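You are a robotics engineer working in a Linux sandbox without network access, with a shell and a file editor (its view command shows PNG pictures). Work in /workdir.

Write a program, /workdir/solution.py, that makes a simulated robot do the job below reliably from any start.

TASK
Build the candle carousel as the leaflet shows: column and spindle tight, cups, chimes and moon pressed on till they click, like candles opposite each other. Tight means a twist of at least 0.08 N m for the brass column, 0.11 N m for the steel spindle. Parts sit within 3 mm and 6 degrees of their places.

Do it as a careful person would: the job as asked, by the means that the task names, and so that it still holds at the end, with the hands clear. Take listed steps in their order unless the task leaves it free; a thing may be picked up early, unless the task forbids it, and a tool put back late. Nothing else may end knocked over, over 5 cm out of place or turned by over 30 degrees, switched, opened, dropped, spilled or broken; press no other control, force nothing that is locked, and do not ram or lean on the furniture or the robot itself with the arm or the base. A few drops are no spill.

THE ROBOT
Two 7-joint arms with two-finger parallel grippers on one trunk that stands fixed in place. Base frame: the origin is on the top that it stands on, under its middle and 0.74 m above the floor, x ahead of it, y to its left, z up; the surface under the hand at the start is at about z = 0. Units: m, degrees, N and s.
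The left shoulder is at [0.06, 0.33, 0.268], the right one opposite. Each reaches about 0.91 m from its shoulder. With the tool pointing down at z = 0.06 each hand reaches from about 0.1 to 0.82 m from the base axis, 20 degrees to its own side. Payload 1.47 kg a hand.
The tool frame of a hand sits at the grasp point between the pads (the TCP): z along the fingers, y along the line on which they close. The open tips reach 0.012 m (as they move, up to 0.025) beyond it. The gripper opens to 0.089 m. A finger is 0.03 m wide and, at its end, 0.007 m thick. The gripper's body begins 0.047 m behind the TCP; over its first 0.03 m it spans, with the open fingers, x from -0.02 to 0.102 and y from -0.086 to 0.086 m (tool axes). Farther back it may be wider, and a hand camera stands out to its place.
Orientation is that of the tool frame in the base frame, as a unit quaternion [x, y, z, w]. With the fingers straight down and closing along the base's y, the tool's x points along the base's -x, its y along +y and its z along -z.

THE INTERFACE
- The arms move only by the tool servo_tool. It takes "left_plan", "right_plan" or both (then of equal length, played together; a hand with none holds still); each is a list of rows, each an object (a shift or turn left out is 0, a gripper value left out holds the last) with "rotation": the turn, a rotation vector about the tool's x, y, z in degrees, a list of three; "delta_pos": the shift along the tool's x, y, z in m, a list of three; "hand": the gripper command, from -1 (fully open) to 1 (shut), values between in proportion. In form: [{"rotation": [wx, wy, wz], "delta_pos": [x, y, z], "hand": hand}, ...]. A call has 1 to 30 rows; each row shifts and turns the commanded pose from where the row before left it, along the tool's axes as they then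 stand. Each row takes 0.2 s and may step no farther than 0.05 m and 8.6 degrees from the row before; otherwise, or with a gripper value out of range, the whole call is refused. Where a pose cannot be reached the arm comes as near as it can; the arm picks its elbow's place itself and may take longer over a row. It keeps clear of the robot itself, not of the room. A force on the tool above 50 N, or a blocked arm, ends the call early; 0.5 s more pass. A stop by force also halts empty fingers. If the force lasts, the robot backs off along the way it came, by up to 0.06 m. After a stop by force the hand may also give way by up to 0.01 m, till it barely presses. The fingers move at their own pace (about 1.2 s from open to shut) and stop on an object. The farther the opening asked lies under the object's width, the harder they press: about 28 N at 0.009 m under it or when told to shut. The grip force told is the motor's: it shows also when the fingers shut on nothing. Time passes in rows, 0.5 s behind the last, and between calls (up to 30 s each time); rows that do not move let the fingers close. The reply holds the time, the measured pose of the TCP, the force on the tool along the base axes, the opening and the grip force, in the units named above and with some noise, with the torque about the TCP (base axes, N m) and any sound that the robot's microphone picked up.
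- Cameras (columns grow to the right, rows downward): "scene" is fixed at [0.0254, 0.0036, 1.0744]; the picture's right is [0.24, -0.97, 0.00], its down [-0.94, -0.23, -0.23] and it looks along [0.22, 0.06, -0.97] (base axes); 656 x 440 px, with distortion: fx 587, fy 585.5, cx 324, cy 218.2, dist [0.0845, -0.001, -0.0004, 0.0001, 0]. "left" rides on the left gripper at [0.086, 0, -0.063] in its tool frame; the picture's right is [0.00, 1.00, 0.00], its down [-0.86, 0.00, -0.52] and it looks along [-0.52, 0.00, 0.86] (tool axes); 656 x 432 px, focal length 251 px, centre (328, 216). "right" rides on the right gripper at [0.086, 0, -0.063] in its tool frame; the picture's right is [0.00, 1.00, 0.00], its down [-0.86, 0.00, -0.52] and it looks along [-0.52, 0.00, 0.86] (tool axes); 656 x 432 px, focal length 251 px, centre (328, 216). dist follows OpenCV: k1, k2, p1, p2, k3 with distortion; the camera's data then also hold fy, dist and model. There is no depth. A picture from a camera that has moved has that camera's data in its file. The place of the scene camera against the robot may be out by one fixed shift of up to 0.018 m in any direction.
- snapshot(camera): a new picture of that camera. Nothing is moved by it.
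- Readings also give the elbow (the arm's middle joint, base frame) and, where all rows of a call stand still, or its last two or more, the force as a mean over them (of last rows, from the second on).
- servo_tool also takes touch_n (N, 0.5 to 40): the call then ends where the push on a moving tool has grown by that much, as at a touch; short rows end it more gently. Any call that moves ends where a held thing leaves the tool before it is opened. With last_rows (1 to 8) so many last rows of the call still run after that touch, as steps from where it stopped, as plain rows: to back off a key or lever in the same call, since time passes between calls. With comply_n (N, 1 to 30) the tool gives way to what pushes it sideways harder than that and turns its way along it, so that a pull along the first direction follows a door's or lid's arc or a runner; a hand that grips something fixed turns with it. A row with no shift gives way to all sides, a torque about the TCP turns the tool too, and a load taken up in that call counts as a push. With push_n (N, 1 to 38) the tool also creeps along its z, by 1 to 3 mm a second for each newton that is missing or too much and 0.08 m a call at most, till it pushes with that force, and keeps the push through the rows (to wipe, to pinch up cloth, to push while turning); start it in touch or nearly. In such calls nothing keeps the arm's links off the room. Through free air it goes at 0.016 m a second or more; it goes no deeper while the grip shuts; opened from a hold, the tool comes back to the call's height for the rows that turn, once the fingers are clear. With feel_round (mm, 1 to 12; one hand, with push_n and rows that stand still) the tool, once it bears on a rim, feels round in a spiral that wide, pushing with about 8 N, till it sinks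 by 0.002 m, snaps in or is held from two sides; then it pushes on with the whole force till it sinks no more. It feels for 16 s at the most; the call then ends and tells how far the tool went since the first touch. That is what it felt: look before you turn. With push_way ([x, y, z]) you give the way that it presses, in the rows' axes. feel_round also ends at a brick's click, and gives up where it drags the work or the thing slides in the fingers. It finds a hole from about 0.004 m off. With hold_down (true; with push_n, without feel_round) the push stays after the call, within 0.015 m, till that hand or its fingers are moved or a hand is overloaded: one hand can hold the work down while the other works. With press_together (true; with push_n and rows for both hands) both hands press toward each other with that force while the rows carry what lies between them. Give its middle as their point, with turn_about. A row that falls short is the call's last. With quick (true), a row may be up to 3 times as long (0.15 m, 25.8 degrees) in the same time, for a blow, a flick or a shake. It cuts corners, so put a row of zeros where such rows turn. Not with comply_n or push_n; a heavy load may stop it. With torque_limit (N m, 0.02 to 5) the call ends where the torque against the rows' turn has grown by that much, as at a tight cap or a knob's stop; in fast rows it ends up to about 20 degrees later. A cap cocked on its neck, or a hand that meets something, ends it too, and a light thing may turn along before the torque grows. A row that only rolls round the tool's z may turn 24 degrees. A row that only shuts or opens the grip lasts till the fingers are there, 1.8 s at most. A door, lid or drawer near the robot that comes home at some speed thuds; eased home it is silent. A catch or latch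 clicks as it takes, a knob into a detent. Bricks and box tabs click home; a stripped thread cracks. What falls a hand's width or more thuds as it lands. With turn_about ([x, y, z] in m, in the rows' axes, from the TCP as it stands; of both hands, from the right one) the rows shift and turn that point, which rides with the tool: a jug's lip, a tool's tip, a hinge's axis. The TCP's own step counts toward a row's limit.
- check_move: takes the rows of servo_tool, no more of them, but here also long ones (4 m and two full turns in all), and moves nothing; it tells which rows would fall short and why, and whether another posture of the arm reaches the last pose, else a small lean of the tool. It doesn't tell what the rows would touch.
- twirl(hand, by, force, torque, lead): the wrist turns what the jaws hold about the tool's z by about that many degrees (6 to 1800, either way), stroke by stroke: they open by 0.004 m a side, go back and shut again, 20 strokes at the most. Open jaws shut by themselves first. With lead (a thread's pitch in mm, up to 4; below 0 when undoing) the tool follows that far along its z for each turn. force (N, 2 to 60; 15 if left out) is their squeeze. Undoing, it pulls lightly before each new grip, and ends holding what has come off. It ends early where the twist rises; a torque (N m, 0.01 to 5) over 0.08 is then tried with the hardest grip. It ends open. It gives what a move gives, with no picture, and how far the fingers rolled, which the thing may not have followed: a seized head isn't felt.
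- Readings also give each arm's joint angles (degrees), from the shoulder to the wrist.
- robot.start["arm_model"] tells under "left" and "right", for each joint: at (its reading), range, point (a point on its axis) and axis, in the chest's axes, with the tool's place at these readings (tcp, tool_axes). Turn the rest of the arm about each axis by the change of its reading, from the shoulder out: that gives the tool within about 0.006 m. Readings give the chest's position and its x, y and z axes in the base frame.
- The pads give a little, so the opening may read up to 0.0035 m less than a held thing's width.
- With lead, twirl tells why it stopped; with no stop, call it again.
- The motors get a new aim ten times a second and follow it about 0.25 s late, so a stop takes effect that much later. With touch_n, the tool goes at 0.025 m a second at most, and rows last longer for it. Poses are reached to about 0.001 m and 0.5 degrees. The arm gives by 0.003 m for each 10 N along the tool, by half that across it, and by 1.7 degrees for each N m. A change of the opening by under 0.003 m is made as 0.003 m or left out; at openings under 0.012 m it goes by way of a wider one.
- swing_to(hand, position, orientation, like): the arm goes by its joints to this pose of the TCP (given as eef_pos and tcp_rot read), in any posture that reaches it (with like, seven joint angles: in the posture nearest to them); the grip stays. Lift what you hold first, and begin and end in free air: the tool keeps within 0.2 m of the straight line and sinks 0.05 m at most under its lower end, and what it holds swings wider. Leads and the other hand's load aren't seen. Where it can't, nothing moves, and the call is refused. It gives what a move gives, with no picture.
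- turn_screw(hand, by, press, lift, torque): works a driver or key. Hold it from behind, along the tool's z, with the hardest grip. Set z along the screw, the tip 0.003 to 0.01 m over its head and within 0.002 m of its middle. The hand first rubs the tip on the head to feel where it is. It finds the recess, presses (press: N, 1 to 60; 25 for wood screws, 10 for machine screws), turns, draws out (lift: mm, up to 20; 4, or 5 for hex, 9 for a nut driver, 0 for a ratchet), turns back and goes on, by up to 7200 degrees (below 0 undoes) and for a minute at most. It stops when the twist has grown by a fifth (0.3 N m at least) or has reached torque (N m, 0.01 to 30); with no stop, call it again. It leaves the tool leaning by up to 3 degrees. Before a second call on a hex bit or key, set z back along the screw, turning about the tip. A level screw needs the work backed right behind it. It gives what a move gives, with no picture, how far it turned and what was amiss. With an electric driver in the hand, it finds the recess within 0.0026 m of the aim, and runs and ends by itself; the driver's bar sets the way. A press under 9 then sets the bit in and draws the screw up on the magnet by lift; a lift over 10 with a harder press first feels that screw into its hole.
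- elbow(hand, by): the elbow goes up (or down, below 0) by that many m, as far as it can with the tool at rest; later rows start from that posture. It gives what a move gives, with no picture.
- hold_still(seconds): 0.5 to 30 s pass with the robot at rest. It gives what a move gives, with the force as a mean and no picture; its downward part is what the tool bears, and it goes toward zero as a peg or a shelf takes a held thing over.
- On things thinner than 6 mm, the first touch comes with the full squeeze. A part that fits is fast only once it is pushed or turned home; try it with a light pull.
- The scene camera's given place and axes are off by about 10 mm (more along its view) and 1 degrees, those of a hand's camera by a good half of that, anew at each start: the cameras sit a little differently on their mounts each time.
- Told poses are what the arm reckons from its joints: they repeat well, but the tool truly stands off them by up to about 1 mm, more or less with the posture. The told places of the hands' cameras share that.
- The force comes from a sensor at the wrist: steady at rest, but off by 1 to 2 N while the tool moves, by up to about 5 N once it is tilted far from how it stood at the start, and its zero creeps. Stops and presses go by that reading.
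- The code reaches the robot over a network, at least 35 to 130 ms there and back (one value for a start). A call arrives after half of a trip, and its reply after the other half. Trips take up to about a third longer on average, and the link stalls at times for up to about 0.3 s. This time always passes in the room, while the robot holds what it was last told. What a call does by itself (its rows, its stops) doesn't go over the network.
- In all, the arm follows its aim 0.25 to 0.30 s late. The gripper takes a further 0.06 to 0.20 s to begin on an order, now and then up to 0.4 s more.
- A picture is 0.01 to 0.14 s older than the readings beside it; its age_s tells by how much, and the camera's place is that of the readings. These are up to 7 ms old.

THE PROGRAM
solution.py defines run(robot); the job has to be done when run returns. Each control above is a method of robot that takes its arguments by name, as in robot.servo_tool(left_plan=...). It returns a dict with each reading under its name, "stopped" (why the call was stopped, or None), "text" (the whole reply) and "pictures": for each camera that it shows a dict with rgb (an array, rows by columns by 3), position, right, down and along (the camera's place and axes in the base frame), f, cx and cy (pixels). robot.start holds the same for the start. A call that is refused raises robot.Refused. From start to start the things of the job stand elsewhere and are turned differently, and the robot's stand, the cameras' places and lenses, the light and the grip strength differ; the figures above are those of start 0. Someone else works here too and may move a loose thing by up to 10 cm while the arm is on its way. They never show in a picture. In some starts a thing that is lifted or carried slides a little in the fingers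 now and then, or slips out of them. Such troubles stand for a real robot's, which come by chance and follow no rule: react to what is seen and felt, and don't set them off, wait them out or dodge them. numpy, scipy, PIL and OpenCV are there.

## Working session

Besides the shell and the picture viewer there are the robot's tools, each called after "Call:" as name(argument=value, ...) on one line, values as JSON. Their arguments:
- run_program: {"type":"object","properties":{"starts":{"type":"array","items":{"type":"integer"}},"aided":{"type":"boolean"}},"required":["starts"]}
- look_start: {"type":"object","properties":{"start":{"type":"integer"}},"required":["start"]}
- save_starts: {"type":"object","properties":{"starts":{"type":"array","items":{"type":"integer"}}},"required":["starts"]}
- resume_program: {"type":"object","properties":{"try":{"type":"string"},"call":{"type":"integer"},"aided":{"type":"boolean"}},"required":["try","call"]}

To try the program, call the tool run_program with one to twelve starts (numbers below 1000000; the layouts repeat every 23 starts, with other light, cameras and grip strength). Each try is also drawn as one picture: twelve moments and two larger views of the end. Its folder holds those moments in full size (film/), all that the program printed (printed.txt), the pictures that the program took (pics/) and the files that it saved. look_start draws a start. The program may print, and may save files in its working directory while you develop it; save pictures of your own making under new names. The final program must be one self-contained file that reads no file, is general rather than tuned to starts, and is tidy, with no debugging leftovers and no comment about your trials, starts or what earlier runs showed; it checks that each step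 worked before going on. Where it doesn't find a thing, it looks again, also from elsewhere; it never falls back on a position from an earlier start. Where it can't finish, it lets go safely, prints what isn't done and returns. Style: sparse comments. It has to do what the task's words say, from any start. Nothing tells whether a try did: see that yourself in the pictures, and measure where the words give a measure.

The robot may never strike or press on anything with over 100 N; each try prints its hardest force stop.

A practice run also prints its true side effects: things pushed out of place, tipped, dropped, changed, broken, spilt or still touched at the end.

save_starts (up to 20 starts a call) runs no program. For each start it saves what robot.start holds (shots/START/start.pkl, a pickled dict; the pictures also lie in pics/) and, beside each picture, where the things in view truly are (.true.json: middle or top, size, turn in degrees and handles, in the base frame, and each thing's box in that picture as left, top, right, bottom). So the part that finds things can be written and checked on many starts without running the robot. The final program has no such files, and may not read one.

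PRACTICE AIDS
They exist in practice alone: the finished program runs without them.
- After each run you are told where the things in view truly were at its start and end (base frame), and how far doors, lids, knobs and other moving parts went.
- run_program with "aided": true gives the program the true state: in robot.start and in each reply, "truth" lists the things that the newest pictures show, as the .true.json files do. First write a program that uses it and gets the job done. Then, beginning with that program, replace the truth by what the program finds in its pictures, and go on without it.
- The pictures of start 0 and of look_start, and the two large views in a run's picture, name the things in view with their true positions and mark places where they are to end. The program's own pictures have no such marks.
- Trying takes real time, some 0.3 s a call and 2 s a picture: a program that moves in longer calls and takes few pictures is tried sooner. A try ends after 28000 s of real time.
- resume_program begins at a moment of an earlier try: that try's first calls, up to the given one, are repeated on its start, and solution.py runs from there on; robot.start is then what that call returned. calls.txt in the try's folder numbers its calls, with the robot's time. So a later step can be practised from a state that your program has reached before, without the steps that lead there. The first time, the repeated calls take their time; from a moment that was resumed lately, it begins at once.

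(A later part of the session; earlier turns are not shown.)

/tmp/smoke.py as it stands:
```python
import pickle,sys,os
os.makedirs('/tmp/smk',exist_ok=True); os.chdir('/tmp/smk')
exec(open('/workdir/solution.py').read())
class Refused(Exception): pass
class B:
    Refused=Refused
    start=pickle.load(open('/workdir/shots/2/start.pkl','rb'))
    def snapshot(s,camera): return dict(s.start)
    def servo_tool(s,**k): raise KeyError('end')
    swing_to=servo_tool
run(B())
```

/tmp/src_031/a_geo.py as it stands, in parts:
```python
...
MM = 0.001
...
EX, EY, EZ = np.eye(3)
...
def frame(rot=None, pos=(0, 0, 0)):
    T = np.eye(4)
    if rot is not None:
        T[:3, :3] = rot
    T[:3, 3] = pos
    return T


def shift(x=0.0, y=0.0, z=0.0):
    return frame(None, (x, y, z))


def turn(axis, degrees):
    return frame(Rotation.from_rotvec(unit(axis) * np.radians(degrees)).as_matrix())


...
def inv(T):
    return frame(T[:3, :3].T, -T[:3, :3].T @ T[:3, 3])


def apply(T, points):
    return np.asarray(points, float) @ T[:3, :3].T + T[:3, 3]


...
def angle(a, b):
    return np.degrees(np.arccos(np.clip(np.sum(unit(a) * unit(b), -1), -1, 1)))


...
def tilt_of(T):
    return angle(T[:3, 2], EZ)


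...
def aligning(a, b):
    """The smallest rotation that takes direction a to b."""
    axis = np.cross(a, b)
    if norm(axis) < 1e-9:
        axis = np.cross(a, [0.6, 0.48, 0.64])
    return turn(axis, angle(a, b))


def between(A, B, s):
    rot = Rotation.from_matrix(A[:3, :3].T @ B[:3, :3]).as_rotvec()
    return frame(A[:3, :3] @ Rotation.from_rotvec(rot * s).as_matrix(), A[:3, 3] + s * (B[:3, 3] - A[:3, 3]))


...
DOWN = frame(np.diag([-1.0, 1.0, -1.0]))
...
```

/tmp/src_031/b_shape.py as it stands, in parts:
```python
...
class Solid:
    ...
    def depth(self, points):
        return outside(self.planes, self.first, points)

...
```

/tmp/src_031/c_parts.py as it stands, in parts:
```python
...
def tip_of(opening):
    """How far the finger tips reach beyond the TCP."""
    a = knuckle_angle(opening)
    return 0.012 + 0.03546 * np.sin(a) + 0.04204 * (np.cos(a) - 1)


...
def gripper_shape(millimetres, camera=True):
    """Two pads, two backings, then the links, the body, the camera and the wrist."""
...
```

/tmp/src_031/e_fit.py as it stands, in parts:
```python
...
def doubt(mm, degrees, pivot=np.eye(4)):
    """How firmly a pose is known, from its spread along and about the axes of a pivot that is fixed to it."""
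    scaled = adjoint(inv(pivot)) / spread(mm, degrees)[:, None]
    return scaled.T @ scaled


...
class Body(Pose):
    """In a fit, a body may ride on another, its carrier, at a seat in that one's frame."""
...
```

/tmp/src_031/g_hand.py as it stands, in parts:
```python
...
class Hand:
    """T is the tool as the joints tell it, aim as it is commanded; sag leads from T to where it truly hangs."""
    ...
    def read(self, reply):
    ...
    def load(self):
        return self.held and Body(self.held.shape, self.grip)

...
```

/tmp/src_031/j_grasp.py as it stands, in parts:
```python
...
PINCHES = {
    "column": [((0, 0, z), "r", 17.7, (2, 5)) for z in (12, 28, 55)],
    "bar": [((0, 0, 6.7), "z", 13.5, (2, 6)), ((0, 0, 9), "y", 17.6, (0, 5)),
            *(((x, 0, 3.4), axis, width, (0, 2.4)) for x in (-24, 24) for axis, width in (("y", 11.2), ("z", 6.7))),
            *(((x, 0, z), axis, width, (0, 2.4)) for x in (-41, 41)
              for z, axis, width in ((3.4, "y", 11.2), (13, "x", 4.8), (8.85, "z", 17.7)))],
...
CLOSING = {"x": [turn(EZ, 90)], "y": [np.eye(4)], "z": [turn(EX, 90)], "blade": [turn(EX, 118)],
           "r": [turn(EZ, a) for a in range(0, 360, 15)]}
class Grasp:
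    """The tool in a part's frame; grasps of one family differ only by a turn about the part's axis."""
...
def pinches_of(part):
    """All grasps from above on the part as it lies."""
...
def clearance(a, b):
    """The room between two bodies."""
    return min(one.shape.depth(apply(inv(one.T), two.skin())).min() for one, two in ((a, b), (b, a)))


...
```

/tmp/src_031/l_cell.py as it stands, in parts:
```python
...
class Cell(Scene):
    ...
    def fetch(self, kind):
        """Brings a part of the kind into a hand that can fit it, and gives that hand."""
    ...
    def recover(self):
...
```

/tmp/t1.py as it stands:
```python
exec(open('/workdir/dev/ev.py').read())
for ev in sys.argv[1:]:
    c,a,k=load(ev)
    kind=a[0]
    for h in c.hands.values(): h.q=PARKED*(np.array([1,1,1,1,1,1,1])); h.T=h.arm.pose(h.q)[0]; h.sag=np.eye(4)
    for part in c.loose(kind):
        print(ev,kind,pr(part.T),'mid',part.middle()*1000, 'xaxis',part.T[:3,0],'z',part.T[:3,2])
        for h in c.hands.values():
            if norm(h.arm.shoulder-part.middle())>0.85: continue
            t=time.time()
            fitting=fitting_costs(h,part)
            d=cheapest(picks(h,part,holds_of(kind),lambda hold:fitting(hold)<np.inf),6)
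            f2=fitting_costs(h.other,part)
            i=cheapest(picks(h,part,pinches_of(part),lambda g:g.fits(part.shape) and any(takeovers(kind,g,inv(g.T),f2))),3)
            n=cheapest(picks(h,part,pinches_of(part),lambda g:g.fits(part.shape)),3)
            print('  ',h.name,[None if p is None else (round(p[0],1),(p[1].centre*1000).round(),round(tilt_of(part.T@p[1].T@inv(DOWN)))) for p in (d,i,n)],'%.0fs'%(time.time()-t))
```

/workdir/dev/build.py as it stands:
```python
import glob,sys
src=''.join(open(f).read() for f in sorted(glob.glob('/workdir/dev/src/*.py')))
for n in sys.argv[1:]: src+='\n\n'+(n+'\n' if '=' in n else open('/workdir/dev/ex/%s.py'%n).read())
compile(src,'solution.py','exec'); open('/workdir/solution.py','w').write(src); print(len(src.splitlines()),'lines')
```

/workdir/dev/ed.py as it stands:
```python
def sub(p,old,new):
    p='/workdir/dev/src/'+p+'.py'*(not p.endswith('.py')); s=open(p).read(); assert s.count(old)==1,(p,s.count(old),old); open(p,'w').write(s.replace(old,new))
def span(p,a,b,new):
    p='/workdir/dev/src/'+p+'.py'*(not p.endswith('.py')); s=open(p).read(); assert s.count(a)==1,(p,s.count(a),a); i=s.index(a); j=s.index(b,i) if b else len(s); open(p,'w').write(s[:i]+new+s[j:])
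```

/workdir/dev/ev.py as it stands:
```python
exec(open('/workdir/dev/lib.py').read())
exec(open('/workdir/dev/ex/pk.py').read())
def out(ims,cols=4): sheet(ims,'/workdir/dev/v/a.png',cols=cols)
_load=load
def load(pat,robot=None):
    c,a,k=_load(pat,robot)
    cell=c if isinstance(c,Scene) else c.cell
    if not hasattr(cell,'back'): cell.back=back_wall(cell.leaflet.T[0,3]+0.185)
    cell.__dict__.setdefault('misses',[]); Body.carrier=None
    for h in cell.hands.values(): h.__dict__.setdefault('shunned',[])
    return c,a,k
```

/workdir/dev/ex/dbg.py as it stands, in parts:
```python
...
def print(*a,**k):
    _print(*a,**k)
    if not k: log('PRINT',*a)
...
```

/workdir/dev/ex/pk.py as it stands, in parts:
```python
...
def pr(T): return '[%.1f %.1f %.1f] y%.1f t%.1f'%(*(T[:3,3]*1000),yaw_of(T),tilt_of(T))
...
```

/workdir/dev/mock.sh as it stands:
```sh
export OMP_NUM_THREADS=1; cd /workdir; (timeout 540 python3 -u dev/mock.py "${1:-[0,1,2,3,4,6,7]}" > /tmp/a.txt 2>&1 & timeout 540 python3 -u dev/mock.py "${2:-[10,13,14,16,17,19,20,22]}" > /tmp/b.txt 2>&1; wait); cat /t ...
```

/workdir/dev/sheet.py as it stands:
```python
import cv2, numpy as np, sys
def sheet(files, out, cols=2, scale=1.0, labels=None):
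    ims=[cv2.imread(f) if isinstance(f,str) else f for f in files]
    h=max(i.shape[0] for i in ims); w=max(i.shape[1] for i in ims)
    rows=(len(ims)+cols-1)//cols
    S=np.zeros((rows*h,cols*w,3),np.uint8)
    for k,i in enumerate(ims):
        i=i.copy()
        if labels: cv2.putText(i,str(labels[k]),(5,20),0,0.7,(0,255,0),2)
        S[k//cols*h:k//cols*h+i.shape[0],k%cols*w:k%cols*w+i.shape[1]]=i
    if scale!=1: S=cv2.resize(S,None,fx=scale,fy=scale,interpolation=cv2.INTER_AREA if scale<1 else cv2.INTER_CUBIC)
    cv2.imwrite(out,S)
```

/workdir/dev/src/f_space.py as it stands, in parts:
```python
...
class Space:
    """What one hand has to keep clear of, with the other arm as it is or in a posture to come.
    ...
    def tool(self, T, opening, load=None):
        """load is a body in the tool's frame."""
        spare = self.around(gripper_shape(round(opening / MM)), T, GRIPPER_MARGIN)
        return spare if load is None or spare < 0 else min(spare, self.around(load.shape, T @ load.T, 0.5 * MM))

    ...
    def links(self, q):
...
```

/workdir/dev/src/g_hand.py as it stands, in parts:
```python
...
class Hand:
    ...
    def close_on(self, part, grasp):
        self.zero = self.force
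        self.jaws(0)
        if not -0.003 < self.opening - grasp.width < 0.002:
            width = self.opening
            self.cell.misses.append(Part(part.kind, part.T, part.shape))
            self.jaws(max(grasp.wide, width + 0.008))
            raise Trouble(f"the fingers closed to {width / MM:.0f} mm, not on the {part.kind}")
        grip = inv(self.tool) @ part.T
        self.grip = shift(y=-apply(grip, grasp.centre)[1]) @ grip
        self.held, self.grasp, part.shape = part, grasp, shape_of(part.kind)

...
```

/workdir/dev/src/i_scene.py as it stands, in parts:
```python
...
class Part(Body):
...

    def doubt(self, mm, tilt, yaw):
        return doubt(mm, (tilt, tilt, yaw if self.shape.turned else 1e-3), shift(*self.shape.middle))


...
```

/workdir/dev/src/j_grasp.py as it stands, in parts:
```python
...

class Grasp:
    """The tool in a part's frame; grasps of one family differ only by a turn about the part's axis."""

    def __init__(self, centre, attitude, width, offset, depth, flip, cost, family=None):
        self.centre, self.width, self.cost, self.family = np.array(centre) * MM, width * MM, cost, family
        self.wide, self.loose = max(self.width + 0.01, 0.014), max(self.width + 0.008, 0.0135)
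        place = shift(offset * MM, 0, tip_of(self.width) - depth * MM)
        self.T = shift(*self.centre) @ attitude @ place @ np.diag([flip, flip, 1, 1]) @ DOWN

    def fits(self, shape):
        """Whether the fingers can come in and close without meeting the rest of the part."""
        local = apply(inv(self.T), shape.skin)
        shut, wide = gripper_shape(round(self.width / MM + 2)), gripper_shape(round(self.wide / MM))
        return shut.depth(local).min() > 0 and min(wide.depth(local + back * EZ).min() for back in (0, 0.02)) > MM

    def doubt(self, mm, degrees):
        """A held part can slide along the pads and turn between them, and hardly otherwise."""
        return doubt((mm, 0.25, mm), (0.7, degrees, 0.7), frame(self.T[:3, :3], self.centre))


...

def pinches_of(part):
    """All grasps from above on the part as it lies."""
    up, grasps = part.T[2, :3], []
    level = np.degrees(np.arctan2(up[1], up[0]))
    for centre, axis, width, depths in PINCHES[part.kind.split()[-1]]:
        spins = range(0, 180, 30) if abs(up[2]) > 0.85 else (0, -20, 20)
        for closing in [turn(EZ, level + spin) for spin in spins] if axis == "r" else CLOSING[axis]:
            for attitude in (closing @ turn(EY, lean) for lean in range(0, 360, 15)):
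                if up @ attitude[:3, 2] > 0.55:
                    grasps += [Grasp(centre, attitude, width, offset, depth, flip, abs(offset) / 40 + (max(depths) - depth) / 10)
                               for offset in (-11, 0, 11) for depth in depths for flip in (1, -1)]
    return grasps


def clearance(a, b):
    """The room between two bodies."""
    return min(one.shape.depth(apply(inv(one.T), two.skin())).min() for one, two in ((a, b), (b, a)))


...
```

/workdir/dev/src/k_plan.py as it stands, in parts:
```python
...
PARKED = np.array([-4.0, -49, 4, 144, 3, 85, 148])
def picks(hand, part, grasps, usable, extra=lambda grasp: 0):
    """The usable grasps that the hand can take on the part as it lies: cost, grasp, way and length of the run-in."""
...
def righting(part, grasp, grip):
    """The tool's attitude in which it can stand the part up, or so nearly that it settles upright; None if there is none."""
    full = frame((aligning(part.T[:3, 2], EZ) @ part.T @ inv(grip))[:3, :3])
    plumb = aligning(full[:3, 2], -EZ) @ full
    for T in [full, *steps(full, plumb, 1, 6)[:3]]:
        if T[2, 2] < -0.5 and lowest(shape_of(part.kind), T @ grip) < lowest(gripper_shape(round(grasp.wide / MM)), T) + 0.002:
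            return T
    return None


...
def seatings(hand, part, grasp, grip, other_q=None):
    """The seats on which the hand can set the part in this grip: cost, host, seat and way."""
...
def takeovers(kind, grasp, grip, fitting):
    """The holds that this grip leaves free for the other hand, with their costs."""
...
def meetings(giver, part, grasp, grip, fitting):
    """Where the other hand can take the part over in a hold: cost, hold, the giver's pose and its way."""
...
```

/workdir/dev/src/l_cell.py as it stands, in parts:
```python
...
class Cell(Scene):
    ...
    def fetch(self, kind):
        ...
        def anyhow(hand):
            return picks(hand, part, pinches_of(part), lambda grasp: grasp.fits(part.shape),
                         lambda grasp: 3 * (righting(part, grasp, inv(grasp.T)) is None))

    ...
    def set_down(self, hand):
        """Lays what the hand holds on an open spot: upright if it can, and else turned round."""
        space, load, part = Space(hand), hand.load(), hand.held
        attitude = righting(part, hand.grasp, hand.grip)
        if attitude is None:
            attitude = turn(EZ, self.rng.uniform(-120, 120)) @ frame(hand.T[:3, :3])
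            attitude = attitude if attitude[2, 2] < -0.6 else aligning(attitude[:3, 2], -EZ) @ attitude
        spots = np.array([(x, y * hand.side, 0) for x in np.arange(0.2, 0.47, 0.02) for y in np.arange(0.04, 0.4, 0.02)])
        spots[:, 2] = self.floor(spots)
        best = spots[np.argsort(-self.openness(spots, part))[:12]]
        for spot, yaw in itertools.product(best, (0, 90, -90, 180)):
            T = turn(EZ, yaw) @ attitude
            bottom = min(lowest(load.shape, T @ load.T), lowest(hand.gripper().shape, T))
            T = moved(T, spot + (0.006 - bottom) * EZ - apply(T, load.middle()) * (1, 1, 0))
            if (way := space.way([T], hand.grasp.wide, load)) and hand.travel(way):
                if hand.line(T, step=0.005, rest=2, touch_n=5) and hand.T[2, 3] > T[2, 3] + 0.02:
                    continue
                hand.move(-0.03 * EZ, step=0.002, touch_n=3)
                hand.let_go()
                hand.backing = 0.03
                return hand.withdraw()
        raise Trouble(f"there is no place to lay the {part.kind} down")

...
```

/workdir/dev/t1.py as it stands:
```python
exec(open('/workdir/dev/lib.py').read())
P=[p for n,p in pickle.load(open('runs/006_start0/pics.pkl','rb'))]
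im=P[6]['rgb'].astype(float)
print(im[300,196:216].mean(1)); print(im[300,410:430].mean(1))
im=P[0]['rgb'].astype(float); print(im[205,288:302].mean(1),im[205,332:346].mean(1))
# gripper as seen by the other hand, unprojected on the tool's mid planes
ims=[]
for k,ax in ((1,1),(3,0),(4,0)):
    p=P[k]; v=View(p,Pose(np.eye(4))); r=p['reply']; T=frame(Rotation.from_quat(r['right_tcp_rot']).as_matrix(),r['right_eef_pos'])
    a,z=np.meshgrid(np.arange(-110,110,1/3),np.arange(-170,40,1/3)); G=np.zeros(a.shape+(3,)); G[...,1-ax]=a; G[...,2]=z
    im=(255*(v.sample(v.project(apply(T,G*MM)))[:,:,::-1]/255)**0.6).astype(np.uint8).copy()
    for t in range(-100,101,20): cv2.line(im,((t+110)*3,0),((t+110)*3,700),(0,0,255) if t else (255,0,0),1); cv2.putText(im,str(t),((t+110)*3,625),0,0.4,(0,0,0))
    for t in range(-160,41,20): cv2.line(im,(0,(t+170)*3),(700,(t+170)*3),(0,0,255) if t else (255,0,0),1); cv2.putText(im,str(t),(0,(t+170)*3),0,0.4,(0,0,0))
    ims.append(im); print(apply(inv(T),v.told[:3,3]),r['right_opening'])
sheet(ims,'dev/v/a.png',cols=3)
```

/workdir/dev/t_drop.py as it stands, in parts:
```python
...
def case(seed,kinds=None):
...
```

View /workdir/dev/v/a.png

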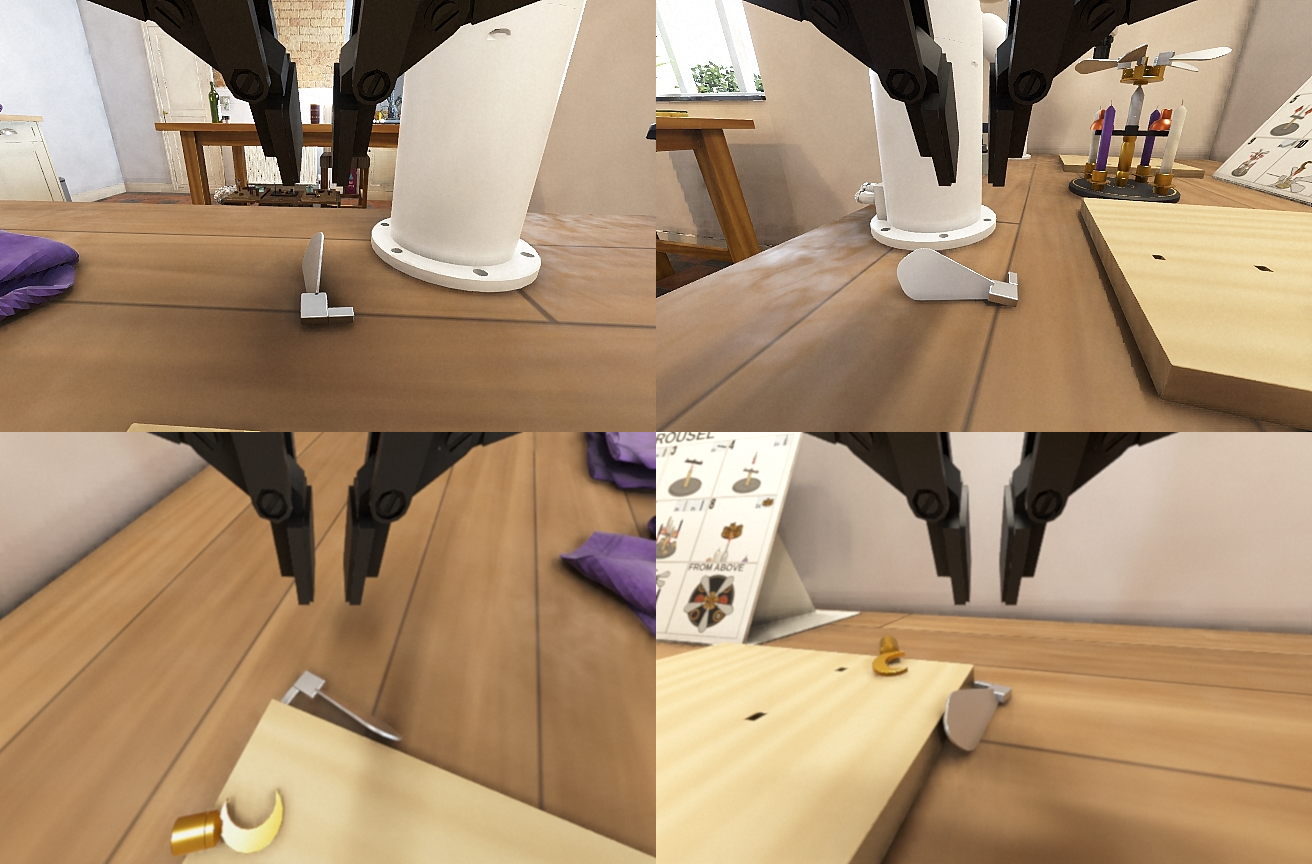

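```bash
cd /workdir && cat dev/t_drop.py; sed -n 1,60p dev/src/b_shape.py; grep -n "def hovering" -A8 dev/src/*.py; grep -n "def lowest" -A4 dev/src/*.py
```

```text
exec(open('/workdir/dev/mock.py').read().split("for k in eval(sys.argv[1])")[0].replace("VERB=len(sys.argv)>2","VERB=0"))
exec(open('/workdir/dev/ex/pk.py').read()); Body.carrier=None
import re
def com(shape): return np.average([p.mean(0) for p in shape.pieces],0,[h.volume for h in shape.hulls])
def settle_(p,c,rng):
    m=com(p.shape); P=p.shape.corners-m; d=-p.T[2,:3].copy(); d0=d.copy(); h=lambda d:(P@d.T).max(0)
    for s in [0.04]*120+[0.01]*30:
        t=unit(d+s*rng.normal(size=(40,3))); i=h(t).argmin()
        if h(t[i:i+1])[0]<h(d[None])[0]: d=t[i]
    w=apply(p.T,m); p.T=shift(*w)@aligning(p.T[:3,:3]@d,-EZ)@shift(*-w)@p.T
    p.T=moved(p.T,-hovering(p.shape,p.T[None],c.floor)[0]*EZ)
def set_down(s,hand):
    p=hand.held; Cell.set_down(s,hand); settle_(p,s,s.rng); s.out.append('DOWN(tilt %.0f)'%tilt_of(p.T))
M.set_down=set_down
def drag(s,hand,part,way):
    tool=way.poses[3]; by=way.poses[4][:3,3]-tool[:3,3]; T=part.T; Cell.drag(s,hand,part,way); part.T=moved(T,by); settle_(part,s,s.rng); s.out.append('DRAG(lean %.0f)'%tilt_of(tool@inv(DOWN)))
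M.drag=drag
M.search=lambda s,*a,**k:None
def opn(c,p): return cKDTree(np.vstack([b.skin() for b in (*c.solids(p),*c.room[1:])]+[circle(0.065,0,0.06,y) for y in (-.33,.33)])[:,:2]).query(p.skin()[:,:2])[0]
def case(seed,kinds=None):
    rng=np.random.default_rng(seed); k=rng.choice([0,3,4,5,13,14,17,18,19,21])
    kind=rng.choice(kinds or ['column','bar','spindle','chime','chime','cup','cup','cup','purple candle','white candle','hub','vane','vane','vane','moon'])
    kind=str(kind); ns=[int(m) for m in re.findall(r'#(\d+) t\d+ > fetch '+kind,open('/workdir/runs/030_start%d/log.txt'%k).read())]
    c,a,_=load('030_start%d/ev/%04d_fetch.pkl'%(k,rng.choice(ns))); c.__class__=M; c.robot=b=Bot(k); c.out=[]; c.rng=rng; c.failures=1
    for n,h in c.hands.items(): b.q[n]=h.q; b.o[n]=h.opening; b.aim[n]=b.arm[n].pose(h.q)[0]; h.aim=None; h.sag=np.eye(4); h.backing=h.ceiling=0
    c.call('snapshot',camera='left')
    for h in c.hands.values(): h.park()
    p=c.loose(kind)[0]; home=p.middle(); c.parts=[q for q in c.parts if q is p or q not in c.loose(kind)]; p.shape=shape_of(kind)
    sp=Space(c.hands['left'],skip=[p])
    for _ in range(300):
        s=rng.random(); at=home+(c.base.middle()-home)*s*1.1+rng.normal(size=3)*0.05
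        p.T=moved(frame(Rotation.random(random_state=rng).as_matrix()),at); settle_(p,c,rng)
        f=c.floor(p.skin())
        if f.min()==f.max() and sp.around(p.shape,moved(p.T,0.003*EZ),0)>0.001 and opn(c,p).min()>0.002 or f.min()==0.014 and sp.around(p.shape,moved(p.T,0.003*EZ),0)>0.001: break
    return c,p,k
if __name__=='__main__' and len(sys.argv)>1:
  print=lambda *a,**k:c.out.append('['+a[0][13:-1].replace('the ','')[:45]+']') if not re.search('drawn|anew',a[0]) else None
  import builtins
  for seed in eval(sys.argv[1]):
    c,p,k=case(seed,eval(sys.argv[2]) if len(sys.argv)>2 else None); t=time.process_time(); T0=p.T; ok=False
    info='%d s%d %s tilt %.0f floor %.0f open %.0f:'%(seed,k,p.kind,tilt_of(p.T),c.floor(p.middle())*1000,opn(c,p).min()*1000)
    for i in range(6):
        try:
            c.recover(); h=c.fetch(p.kind); c.bring(h); ok=True; break
        except Trouble as e: print('Trouble: %s.'%e); c.failures+=1
    builtins.print('ok  ' if ok else 'FAIL',info,' '.join(c.out),'BAD%d'%c.robot.bad if hasattr(c.robot,'bad') else '','cpu %.0f'%(time.process_time()-t),flush=True)


# ---------------------------------------------------------------- shapes (sizes in mm)

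def circle(r, z, x=0.0, y=0.0, n=32):
    a = np.arange(n) * 2 * np.pi / n
    return np.c_[x + r * np.cos(a), y + r * np.sin(a), np.full(n, z)]


def lathe(*profile, x=0.0, y=0.0, n=24):
    return np.vstack([circle(r, z, x, y, n) for r, z in profile])


def rod(r, z0, z1, **where):
    return lathe((r, z0), (r, z1), **where)


def block(xs, ys, zs):
    return np.array(list(itertools.product(xs, ys, zs)), float)


def square(half, z, x=0.0):
    return np.array([(x + half, half, z), (x - half, half, z), (x - half, -half, z), (x + half, -half, z)])


def along(a, b, spacing):
    n = max(1, round(norm(b - a) / spacing))
    return a + (np.arange(n)[:, None] + 0.5) / n * (b - a)


def sphere(n):
    z, a = 1 - (2 * np.arange(n) + 1) / n, 2.39996 * np.arange(n)
    return np.c_[np.sqrt(1 - z * z) * np.cos(a), np.sqrt(1 - z * z) * np.sin(a), z]


SIGHTS = sphere(160)


def lowest(shape, T):
    return apply(T, shape.corners)[:, 2].min()


def outside(planes, first, points):
    """How far each point is outside of each group of planes; first tells where the groups begin."""
    heights = np.float32(planes[:, :3]) @ np.float32(points).reshape(-1, 3).T + np.float32(planes[:, 3:])
    groups = [heights[a:b].max(0) for a, b in zip(first, [*first[1:], None])]
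    return np.array(groups).T.reshape(*np.shape(points)[:-1], len(first))


class Solid:
    """A union of convex pieces, each given by its corners."""

    def __init__(self, pieces, spacing=5.0):
        self.pieces = [np.asarray(p) * MM for p in pieces]
        self.hulls = [ConvexHull(p) for p in self.pieces]
        planes = [h.equations[np.unique(h.equations.round(5), axis=0, return_index=True)[1]] for h in self.hulls]
        self.planes, self.first = np.vstack(planes), np.cumsum([0] + [len(p) for p in planes[:-1]])
        self.corners = np.vstack(self.pieces)
        self.middle = (self.corners.min(0) + self.corners.max(0)) / 2
        self.radius = norm(self.corners - self.middle).max()
dev/src/h_find.py:163:def hovering(shape, poses, floor):
dev/src/h_find.py-164-    """How high the shape is above what lies under it."""
dev/src/h_find.py-165-    corners = shape.skin[::1 + len(shape.skin) // 80] @ poses[:, :3, :3].transpose(0, 2, 1) + poses[:, None, :3, 3]
dev/src/h_find.py-166-    return (corners[..., 2] - floor(corners)).min(1)
dev/src/b_shape.py:39:def lowest(shape, T):
dev/src/b_shape.py-40-    return apply(T, shape.corners)[:, 2].min()
dev/src/b_shape.py-41-
dev/src/b_shape.py-42-
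dev/src/b_shape.py-43-def outside(planes, first, points):
```

```bash
cd /workdir && grep -n "inv(grasp.T)\|inv(hold.T)" dev/src/*.py dev/ex/*.py dev/*.py | cut -c1-170
```

```text
dev/src/k_plan.py:26:                    brushes = space.sweep(back, grasp.width, Body(part.shape, inv(grasp.T)), -MM) < -MM
dev/src/k_plan.py:93:            costs[hold.family] = (cheapest(seatings(hand, part, hold, inv(hold.T), PARKED), 2) or [np.inf])[0]
dev/src/l_cell.py:274:        load = Body(part.shape, inv(grasp.T))
dev/src/l_cell.py:324:                return grasp.fits(part.shape) and any(takeovers(kind, grasp, inv(grasp.T), fitting))
dev/src/l_cell.py:328:                if meeting := next(meetings(hand, part, grasp, inv(grasp.T), fitting), None):
dev/src/l_cell.py:333:                         lambda grasp: 3 * (righting(part, grasp, inv(grasp.T)) is None))
```

```bash
cd /workdir && cp -r dev/src /tmp/src_031b && python3 - <<'E'
exec(open('/workdir/dev/ed.py').read())
span('j_grasp','class Grasp:','    def doubt(','''class Grasp:
    """T is the tool in a part's frame, grip the part in the tool's once the fingers have closed and rolled it by askew.

    Grasps of one family differ only by a turn about the part's axis.
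    """

    def __init__(self, centre, attitude, width, offset, depth, flip, cost, family=None, askew=0):
        self.centre, self.width, self.cost, self.family = np.array(centre) * MM, width * MM, cost + abs(askew) / 20, family
        self.wide, self.loose = max(width + 10, 14 + 0.3 * abs(askew)) * MM, max(width + 8, 13.5) * MM
        place = attitude @ shift(offset * MM, 0, tip_of(self.width) - depth * MM) @ np.diag([flip, flip, 1, 1]) @ DOWN
        self.T, self.grip = shift(*self.centre) @ turn(EX, askew) @ place, inv(shift(*self.centre) @ place)

    def fits(self, shape):
        """Whether the fingers can come in and close without meeting the rest of the part."""
        held, met = apply(self.grip, shape.skin), apply(inv(self.T), shape.skin)
        shut, wide = gripper_shape(round(self.width / MM + 2)), gripper_shape(round(self.wide / MM))
        return shut.depth(held).min() > 0 and min(wide.depth(met + back * EZ).min() for back in (0, 0.02)) > MM

''')
span('j_grasp','def pinches_of(part):','def clearance(','''def pinches_of(part, skews=(0,)):
    """All grasps from above on the part as it lies; only a blade can be taken askew."""
    up, grasps = part.T[2, :3], []
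    level = np.degrees(np.arctan2(up[1], up[0]))
    for (centre, axis, width, depths), askew in itertools.product(PINCHES[part.kind.split()[-1]], skews):
        spins = range(0, 180, 30) if abs(up[2]) > 0.85 else (0, -20, 20)
        for closing in [turn(EZ, level + spin) for spin in spins] if axis == "r" else CLOSING[axis]:
            for attitude in (closing @ turn(EY, lean) for lean in range(0, 360, 15)):
                if up @ (turn(EX, askew) @ attitude)[:3, 2] > 0.55 and (axis == "blade" or not askew):
                    grasps += [Grasp(centre, attitude, width, offset, depth, flip, abs(offset) / 40 + (max(depths) - depth) / 10,
                                     askew=askew) for offset in (-11, 0, 11) for depth in depths for flip in (1, -1)]
    return grasps


''')
sub('k_plan','Body(part.shape, inv(grasp.T))','Body(part.shape, grasp.grip)')
sub('k_plan','seatings(hand, part, hold, inv(hold.T), PARKED)','seatings(hand, part, hold, hold.grip, PARKED)')
sub('l_cell','Body(part.shape, inv(grasp.T))','Body(part.shape, grasp.grip)')
sub('l_cell','takeovers(kind, grasp, inv(grasp.T), fitting)','takeovers(kind, grasp, grasp.grip, fitting)')
sub('l_cell','meetings(hand, part, grasp, inv(grasp.T), fitting)','meetings(hand, part, grasp, grasp.grip, fitting)')
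sub('l_cell','righting(part, grasp, inv(grasp.T))','righting(part, grasp, grasp.grip)')
sub('l_cell','picks(hand, part, pinches_of(part), lambda grasp: grasp.fits(part.shape),','picks(hand, part, pinches_of(part, range(-42, 43, 14)), lambda grasp: grasp.fits(part.shape),')
sub('g_hand','grip = inv(self.tool) @ part.T\n        self.grip = shift','grip = inv(self.tool) @ part.T @ grasp.T @ grasp.grip\n        self.grip = shift')
sub('k_plan','''    full = frame((aligning(part.T[:3, 2], EZ)''','''    if part.kind == "vane":
        return None
    full = frame((aligning(part.T[:3, 2], EZ)''')
E
sed -i 's/n=cheapest(picks(h,part,pinches_of(part),/n=cheapest(picks(h,part,pinches_of(part,range(-42,43,14)),/; s/round(tilt_of(part.T@p\[1\].T@inv(DOWN))))/round(tilt_of(part.T@p[1].T@inv(DOWN))),round(p[1].wide*1000))/' /tmp/t1.py
python3 /tmp/t1.py 031_start29/ev/0869_fetch.pkl 031_start31/ev/0872_fetch.pkl 031_start1/ev/0908_fetch.pkl
```

```text
031_start29/ev/0869_fetch.pkl vane [359.4 -288.9 19.5] y-90.1 t2.3 mid [ 359.51 -323.2    25.16] xaxis [-0.   -1.   -0.03] z [ 0.03 -0.03  1.  ]
   left [(np.float64(1.6), array([5., 0., 9.]), 26, 16), None, (np.float64(2.1), array([5., 0., 7.]), 29, 16)] 4s
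   right [(np.float64(0.8), array([5., 0., 9.]), 26, 16), None, (np.float64(1.1), array([ 5.,  0., 11.]), 2, 26)] 4s
031_start29/ev/0869_fetch.pkl vane [417.0 -288.9 19.4] y-89.8 t3.6 mid [ 417.46 -323.27   24.93] xaxis [ 0.   -1.   -0.03] z [ 0.06 -0.03  1.  ]
   left [(np.float64(2.1), array([5., 0., 9.]), 26, 16), None, (np.float64(2.8), array([5., 0., 7.]), 29, 16)] 3s
   right [(np.float64(1.0), array([5., 0., 9.]), 26, 16), None, (np.float64(1.4), array([ 5.,  0., 11.]), 4, 26)] 2s
031_start29/ev/0869_fetch.pkl vane [68.2 -238.9 2.6] y-25.6 t90.2 mid [ 100.78 -246.65    9.4 ] xaxis [ 0.95 -0.24  0.2 ] z [ 0.24  0.97 -0.  ]
   left [None, None, None] 2s
   right [None, (np.float64(10.3), array([56.,  0.,  7.]), 41, 14), (np.float64(9.5), array([56.,  0.,  7.]), 48, 22)] 2s
031_start31/ev/0872_fetch.pkl vane [152.1 -426.4 3.5] y177.6 t90.1 mid [ 118.8  -431.31    9.4 ] xaxis [-0.98 -0.13  0.17] z [ 0.13 -0.99 -0.  ]
   left [None, None, None] 3s
   right [None, None, (np.float64(4.0), array([42.,  0.,  7.]), 55, 22)] 2s
031_start1/ev/0908_fetch.pkl vane [496.9 -394.4 1.9] y157.0 t88.4 mid [ 464.11 -387.53    8.33] xaxis [-0.96  0.21  0.19] z [-0.21 -0.98  0.03]
   right [None, None, (np.float64(3.9), array([56.,  0.,  7.]), 4, 22)] 2s
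```

```bash
cd /workdir && export OMP_NUM_THREADS=1; (timeout 560 python3 dev/t_drop.py "range(0,110)" > /tmp/d1.txt 2>&1 & timeout 560 python3 dev/t_drop.py "range(200,280)" "['vane','moon']" > /tmp/d2.txt 2>&1; wait); wc -l /tmp/d1.txt /tmp/d2.txt; grep -h -E 'FAIL|DRAG|Error|line ' /tmp/d1.txt /tmp/d2.txt | cut -c1-250
```

```text
  110 /tmp/d1.txt
   45 /tmp/d2.txt
  155 total
FAIL 10 s18 moon tilt 81 floor 14 open 0: [moon lies where it can't be grasped] [moon lies where it can't be grasped] [moon lies where it can't be grasped] [moon lies where it can't be grasped] [moon lies where it can't be grasped] [moon lies where i
ok   93 s21 moon tilt 81 floor 0 open 20: DRAG(lean 20) HO[ 38 -23  12]  cpu 7
ok   98 s5 moon tilt 90 floor 0 open 20: DRAG(lean 20) HO[ 37 -22  11]  cpu 8
ok   106 s14 moon tilt 90 floor 0 open 7: DRAG(lean 20) DOWN(tilt 90) HO[ 31 -22  17]  cpu 14
FAIL 201 s4 moon tilt 90 floor 14 open 0: [moon lies where it can't be grasped] [moon lies where it can't be grasped] [moon lies where it can't be grasped] [moon lies where it can't be grasped] [moon lies where it can't be grasped] [moon lies where i
ok   203 s5 moon tilt 90 floor 0 open 30: DRAG(lean 0) HO[ 39 -22  11]  cpu 9
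ok   204 s18 moon tilt 90 floor 0 open 23: DRAG(lean 20) DOWN(tilt 90) HO[ 31 -22  11]  cpu 10
ok   205 s14 moon tilt 90 floor 0 open 8: DRAG(lean 20) DOWN(tilt 90) HO[32 22 12]  cpu 11
ok   210 s4 moon tilt 90 floor 0 open 4: DRAG(lean 20) DOWN(tilt 90) HO[ 39 -22  12]  cpu 11
ok   212 s0 moon tilt 81 floor 0 open 7: DRAG(lean 0) HO[ 38 -23  12]  cpu 5
FAIL 213 s3 moon tilt 90 floor 14 open 0: [moon lies where it can't be grasped] [moon lies where it can't be grasped] [moon lies where it can't be grasped] [moon lies where it can't be grasped] [moon lies where it can't be grasped] [moon lies where i
FAIL 217 s18 moon tilt 90 floor 14 open 0: [moon lies where it can't be grasped] [moon lies where it can't be grasped] [moon lies where it can't be grasped] [moon lies where it can't be grasped] [moon lies where it can't be grasped] [moon lies where 
FAIL 218 s14 moon tilt 90 floor 14 open 0: [moon lies where it can't be grasped] [moon lies where it can't be grasped] [moon lies where it can't be grasped] [moon lies where it can't be grasped] [moon lies where it can't be grasped] [moon lies where 
ok   220 s18 moon tilt 81 floor 0 open 11: DRAG(lean 0) DOWN(tilt 0)  cpu 7
ok   226 s19 moon tilt 90 floor 0 open 8: DRAG(lean 20) HO[ 31 -22  11]  cpu 8
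ok   234 s13 moon tilt 90 floor 0 open 14: DRAG(lean 20) HO[ 37 -22  24]  cpu 11
ok   236 s14 moon tilt 90 floor 0 open 9: DRAG(lean 35) DRAG(lean 0) DOWN(tilt 90) HO[ 29 -22  16]  cpu 17
FAIL 238 s17 vane tilt 44 floor 14 open 0: [e is no place to lay vane down] [e is no place to lay vane down] [e is no place to lay vane down] [e is no place to lay vane down] [e is no place to lay vane down]  cpu 4
```

```bash
cd /workdir && diff -r /tmp/src_031 dev/src | grep -c '^[<>]'; cat > /tmp/t3.py <<'E'
import sys; sys.argv=sys.argv[:1]
exec(open('/workdir/dev/t_drop.py').read())
c,p,k=case(238,['vane','moon'])
print(pr(p.T),pr(c.base.T))
try: c.fetch('vane')
except Trouble as e: print(e)
h=[h for h in c.hands.values() if h.held][0]
print(h.name,pr(h.T),tilt_of(h.T@inv(DOWN)),h.grasp.centre,h.grasp.wide,h.q)
sp=Space(h); print(sp.tool(h.T,h.opening),sp.tool(h.T,h.opening,h.load()),sp.links(h.q[None]))
tr=Hand.travel
def t2(s,way,*a):
    r=tr(s,way,*a); print('travel',r); return r
Hand.travel=t2
w=Space.way
def w2(s,*a,**k):
    r=w(s,*a,**k); print('way',bool(r),end=' '); return r
Space.way=w2
try: c.recover()
except Trouble as e: print(e)
E
OMP_NUM_THREADS=1 python3 /tmp/t3.py 2>&1 | cut -c1-600
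```

```text
52
[381.4 -133.4 25.7] y82.3 t44.3 [361.6 -86.2 -0.0] y93.5 t0.0
the vane has to be laid down anew
right [349.4 -160.9 107.8] y-24.1 t131.0 48.95358518537888 [0.01 0.   0.01] 0.0158 [ 22.79 -23.92  11.14 168.4  154.58  15.48 -37.05]
0.01179243894815445 -0.0008200965 [0.05]
way False way False way False way False way False way False way False way False way False way False way False way False way False way False way False way False way False way False way False way False way False way False way False way False way False way False way False way False way False way False way False way False way False way False way False way False way False way False way False way False way False way False way False way False way False way False way False way False there is no place to lay the vane down
```

```bash
cd /workdir && bash dev/mock.sh "[0,1,2,6,8]" "[10,20,21,22]"
```

```text
      1 Trouble: the vane has to be laid down anew.
      1 0 bar/r0 .. hub/r HO[ 38 -21  13] van/l0 van/r1 van/r0(0.4) van/r1(0.3) DOWN([ 26. -20.   3.] tilt 89) HO[ 37 -20  14] van/l1(0.3) HO[ 29 -21  11] moo/l  | t 1278 calls 796 cpu 33
      1 Trouble: the vane has to be laid down anew.
      1 1 bar/r0 .. hub/r van/r1 van/r0 van/r1(0.3) van/r0(0.4) DOWN([ 34. -22.   3.] tilt 105) HO[ 38 -21  13] van/l0(0.4) HO[ 37 -22  12] moo/l  | t 1231 calls 770 cpu 30
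     13 Trouble: the spindle lies where it can't be grasped.
      1 2 bar/r6(-5.8)  | t 450 calls 237 cpu 54
      1 Trouble: the vane has to be laid down anew.
     13 Trouble: the moon lies where it can't be grasped.
      1 6 bar/r0 .. hub/r van/r1 DOWN([ 32. -22.   3.] tilt 117) HO[ 37 -20  14] van/l1 van/r0(0.4) van/r0(0.4) van/r1(0.3)  | t 1493 calls 889 cpu 185
      1 Traceback (most recent call last):
      1   File "/workdir/dev/mock.py", line 79, in <module>
      1     try: c.build()
      1          ~~~~~~~^^
      1   File "/workdir/dev/src/l_cell.py", line 597, in build
      1     if self.advance():
      1        ~~~~~~~~~~~~^^
      1   File "/workdir/dev/src/l_cell.py", line 585, in advance
      1     self.survey()
      1     ~~~~~~~~~~~^^
      1   File "/workdir/dev/mock.py", line 41, in survey
      1     parts,boards,leaf,wall=pickle.load(open('/workdir/dev/v/det%d.pkl'%s.k,'rb'))
      1                                        ~~~~^^^^^^^^^^^^^^^^^^^^^^^^^^^^^^^^^^^^^
      1 FileNotFoundError: [Errno 2] No such file or directory: '/workdir/dev/v/det8.pkl'
      1 10 bar/r0 .. hub/r van/r2 van/r3 van/r1(0.3) van/r1(0.3) HO[ 37 -20  14] van/l1(0.3) HO[ 37 -21  11] moo/l  | t 1168 calls 756 cpu 28
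      1 Trouble: the bar has to be laid down anew.
      1 20 DOWN([20. -6.  1.] tilt 0) bar/r0 .. hub/r van/r2 HO[ 29 -20  19] van/l1 van/r0(0.4) van/r0(0.4) HO[ 38 -21  26] van/l0(0.4) HO[ 37 -22  24] moo/l  | t 1319 calls 818 cpu 41
      1 Traceback (most recent call last):
      1   File "/workdir/dev/mock.py", line 79, in <module>
      1     try: c.build()
      1          ~~~~~~~^^
      1   File "/workdir/dev/src/l_cell.py", line 597, in build
      1     if self.advance():
      1        ~~~~~~~~~~~~^^
      1   File "/workdir/dev/src/l_cell.py", line 585, in advance
      1     self.survey()
      1     ~~~~~~~~~~~^^
      1   File "/workdir/dev/mock.py", line 41, in survey
      1     parts,boards,leaf,wall=pickle.load(open('/workdir/dev/v/det%d.pkl'%s.k,'rb'))
      1                                        ~~~~^^^^^^^^^^^^^^^^^^^^^^^^^^^^^^^^^^^^^
      1 FileNotFoundError: [Errno 2] No such file or directory: '/workdir/dev/v/det21.pkl'
```

```bash
cd /workdir && for r in runs/029_start6 runs/030_start6 runs/031_start29; do [ -d $r ] && { echo $r; grep -v '  \. ' $r/log.txt | grep -E 'moon|end:' | cut -c1-170 | head -12; }; done; ls runs | grep -E '^0(29|30|31)' | tr '\n' ' '; python3 - <<'E'
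exec(open('/workdir/dev/lib.py').read())
parts,boards,leaf,wall=pickle.load(open('/workdir/dev/v/det6.pkl','rb'))
print([(k,(T[:3,3]*1000).round(),round(tilt_of(T))) for k,T in parts if k=='moon'],[(b[:3,3]*1000).round() for b in boards],leaf[:3,3])
E
```

```text
runs/029_start6
#40 t71 > inspect moon
#76 t152 < identify 4 views, missing ['moon'] cpu 6.4
#76 t152 < search ['moon'] cpu 81.9
#76 t152 < survey wall 0.598 missing ['moon']
#956 t1473 > fetch moon
#956 t1473 > search moon
#966 t1489 > inspect moon
#974 t1501 > inspect moon
#985 t1519 > pick right moon
#989 t1527 > approach right moon
#1003 t1551 > approach left moon
#1033 t1592 > sits moon
runs/031_start29
#40 t71 > inspect moon
#74 t147 > inspect moon
#83 t180 < search ['moon'] cpu 90.6
#83 t180 < survey wall 0.596 missing ['moon']
#839 t1306 < identify 4 views, missing ['moon'] cpu 6.1
#839 t1306 < search ['moon'] cpu 8.9
#892 t1405 < identify 4 views, missing ['moon'] cpu 7.2
#892 t1405 < search ['moon'] cpu 8.1
#925 t1482 < identify 4 views, missing ['moon'] cpu 5.9
#925 t1482 < search ['moon'] cpu 7.4
#930 t1494 > inspect moon
#947 t1524 > inspect moon
029_start10 029_start11 029_start12 029_start15 029_start16 029_start2 029_start3 029_start5 029_start6 029_start7 029_start8 029_start9 030_start0 030_start1 030_start13 030_start14 030_start17 030_start18 030_start19 030_start20 030_start21 030_start3 030_start4 030_start5 031_start1 031_start20 031_start22 031_start25 031_start29 031_start30 031_start31 031_start32 031_start33 031_start38 031_start39 031_start44 [('moon', array([265.,  57.,   1.]), 64)] [array([352., 296.,  -1.]), array([ 359., -258.,   -1.])] [0.53 0.02 0.  ]
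```

```bash
cd /workdir && python3 - <<'E'
exec(open('/workdir/dev/ed.py').read())
sub('l_cell','''            attitude = attitude if attitude[2, 2] < -0.6 else aligning(attitude[:3, 2], -EZ) @ attitude
''','''            attitude = between(aligning(attitude[:3, 2], -EZ) @ attitude, attitude, 30 / max(30, angle(attitude[:3, 2], -EZ)))
''')
E
OMP_NUM_THREADS=1 python3 /tmp/t3.py 2>&1 | cut -c1-200 | tail -2; grep -E 'check_carousel True|> screw|> sits' runs/031_start30/log.txt | head -9; awk '/> screw/{n++} n==2' runs/031_start30/log.txt | head -60 | grep -o 'Mz [-0-9.]* o [0-9.]*' | tr '\n' ';'
```

```text
way True travel True
way True travel True
#67 t127 < check_carousel True [286.7 82.3 0.0] y85.7 t0.0 0.93/1.00 
#86 t162 > screw left column
#127 t236 > sits column
#151 t281 < check_carousel True [287.6 81.8 0.0] y85.6 t0.0 0.92/1.00 
#166 t301 > sits bar
#185 t329 < check_carousel True [285.9 82.3 -0.0] y85.7 t0.0 0.90/1.00 
#205 t364 > screw left spindle
#260 t475 > sits spindle
#281 t506 < check_carousel True [287.3 81.4 0.0] y85.5 t0.0 0.93/1.00 
Mz 0.01 o 24.7;Mz 0.01 o 24.7;Mz 0.01 o 16.1;Mz 0.00 o 16.1;Mz 0.02 o 16.1;Mz 0.03 o 16.1;Mz 0.01 o 26.0;Mz 0.00 o 26.0;Mz 0.01 o 16.1;Mz -0.01 o 16.1;Mz 0.00 o 16.1;Mz 0.01 o 16.1;Mz 0.02 o 25.5;Mz 0.00 o 25.5;Mz 0.01 o 16.1;Mz -0.01 o 16.1;Mz 0.00 o 16.1;Mz 0.01 o 16.1;Mz 0.00 o 25.5;Mz 0.01 o 25.5;Mz 0.01 o 15.6;Mz -0.02 o 15.6;Mz -0.01 o 15.6;Mz 0.01 o 15.6;Mz 0.01 o 25.5;Mz 0.01 o 25.5;Mz 0.00 o 16.1;Mz -0.01 o 16.1;Mz -0.01 o 16.1;Mz 0.01 o 16.1;Mz 0.00 o 25.5;Mz 0.00 o 26.0;Mz 0.01 o 15.6;Mz -0.01 o 15.6;Mz -0.01 o 15.6;Mz 0.02 o 15.6;Mz 0.01 o 25.5;Mz 0.00 o 25.5;Mz 0.01 o 16.1;Mz -0.02 o 16.1;Mz -0.01 o 16.1;Mz 0.00 o 16.1;Mz 0.01 o 25.5;Mz 0.01 o 25.5;Mz 0.00 o 15.6;Mz -0.07 o 15.6;Mz 0.11 o 15.6;Mz 0.10 o 15.6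;Mz 0.14 o 15.6;Mz 0.10 o 15.6;Mz 0.18 o 15.6;Mz 0.02 o 25.5;Mz 0.01 o 26.0;
```

```bash
cd /workdir
python3 dev/build.py pk dbg "CAP=5400" "MOST=14" && python3 /tmp/smoke.py 2>&1 | tail -3; rm -rf /tmp/src_032; cp -r dev/src /tmp/src_032; df -h /workdir | tail -1; du -sh runs
```

```text
2573 lines
ERR KeyError('end') [('travel', 1098), ('<genexpr>', 1098), ('glide', 1076), ('swing', 1061), ('call', 1833), ('servo_tool', 9)]
end: unfitted 20 calls 2 t 0 wall 1 cpu 2
/dev/vda        252G   13G   69G  16% /
12G	runs
```

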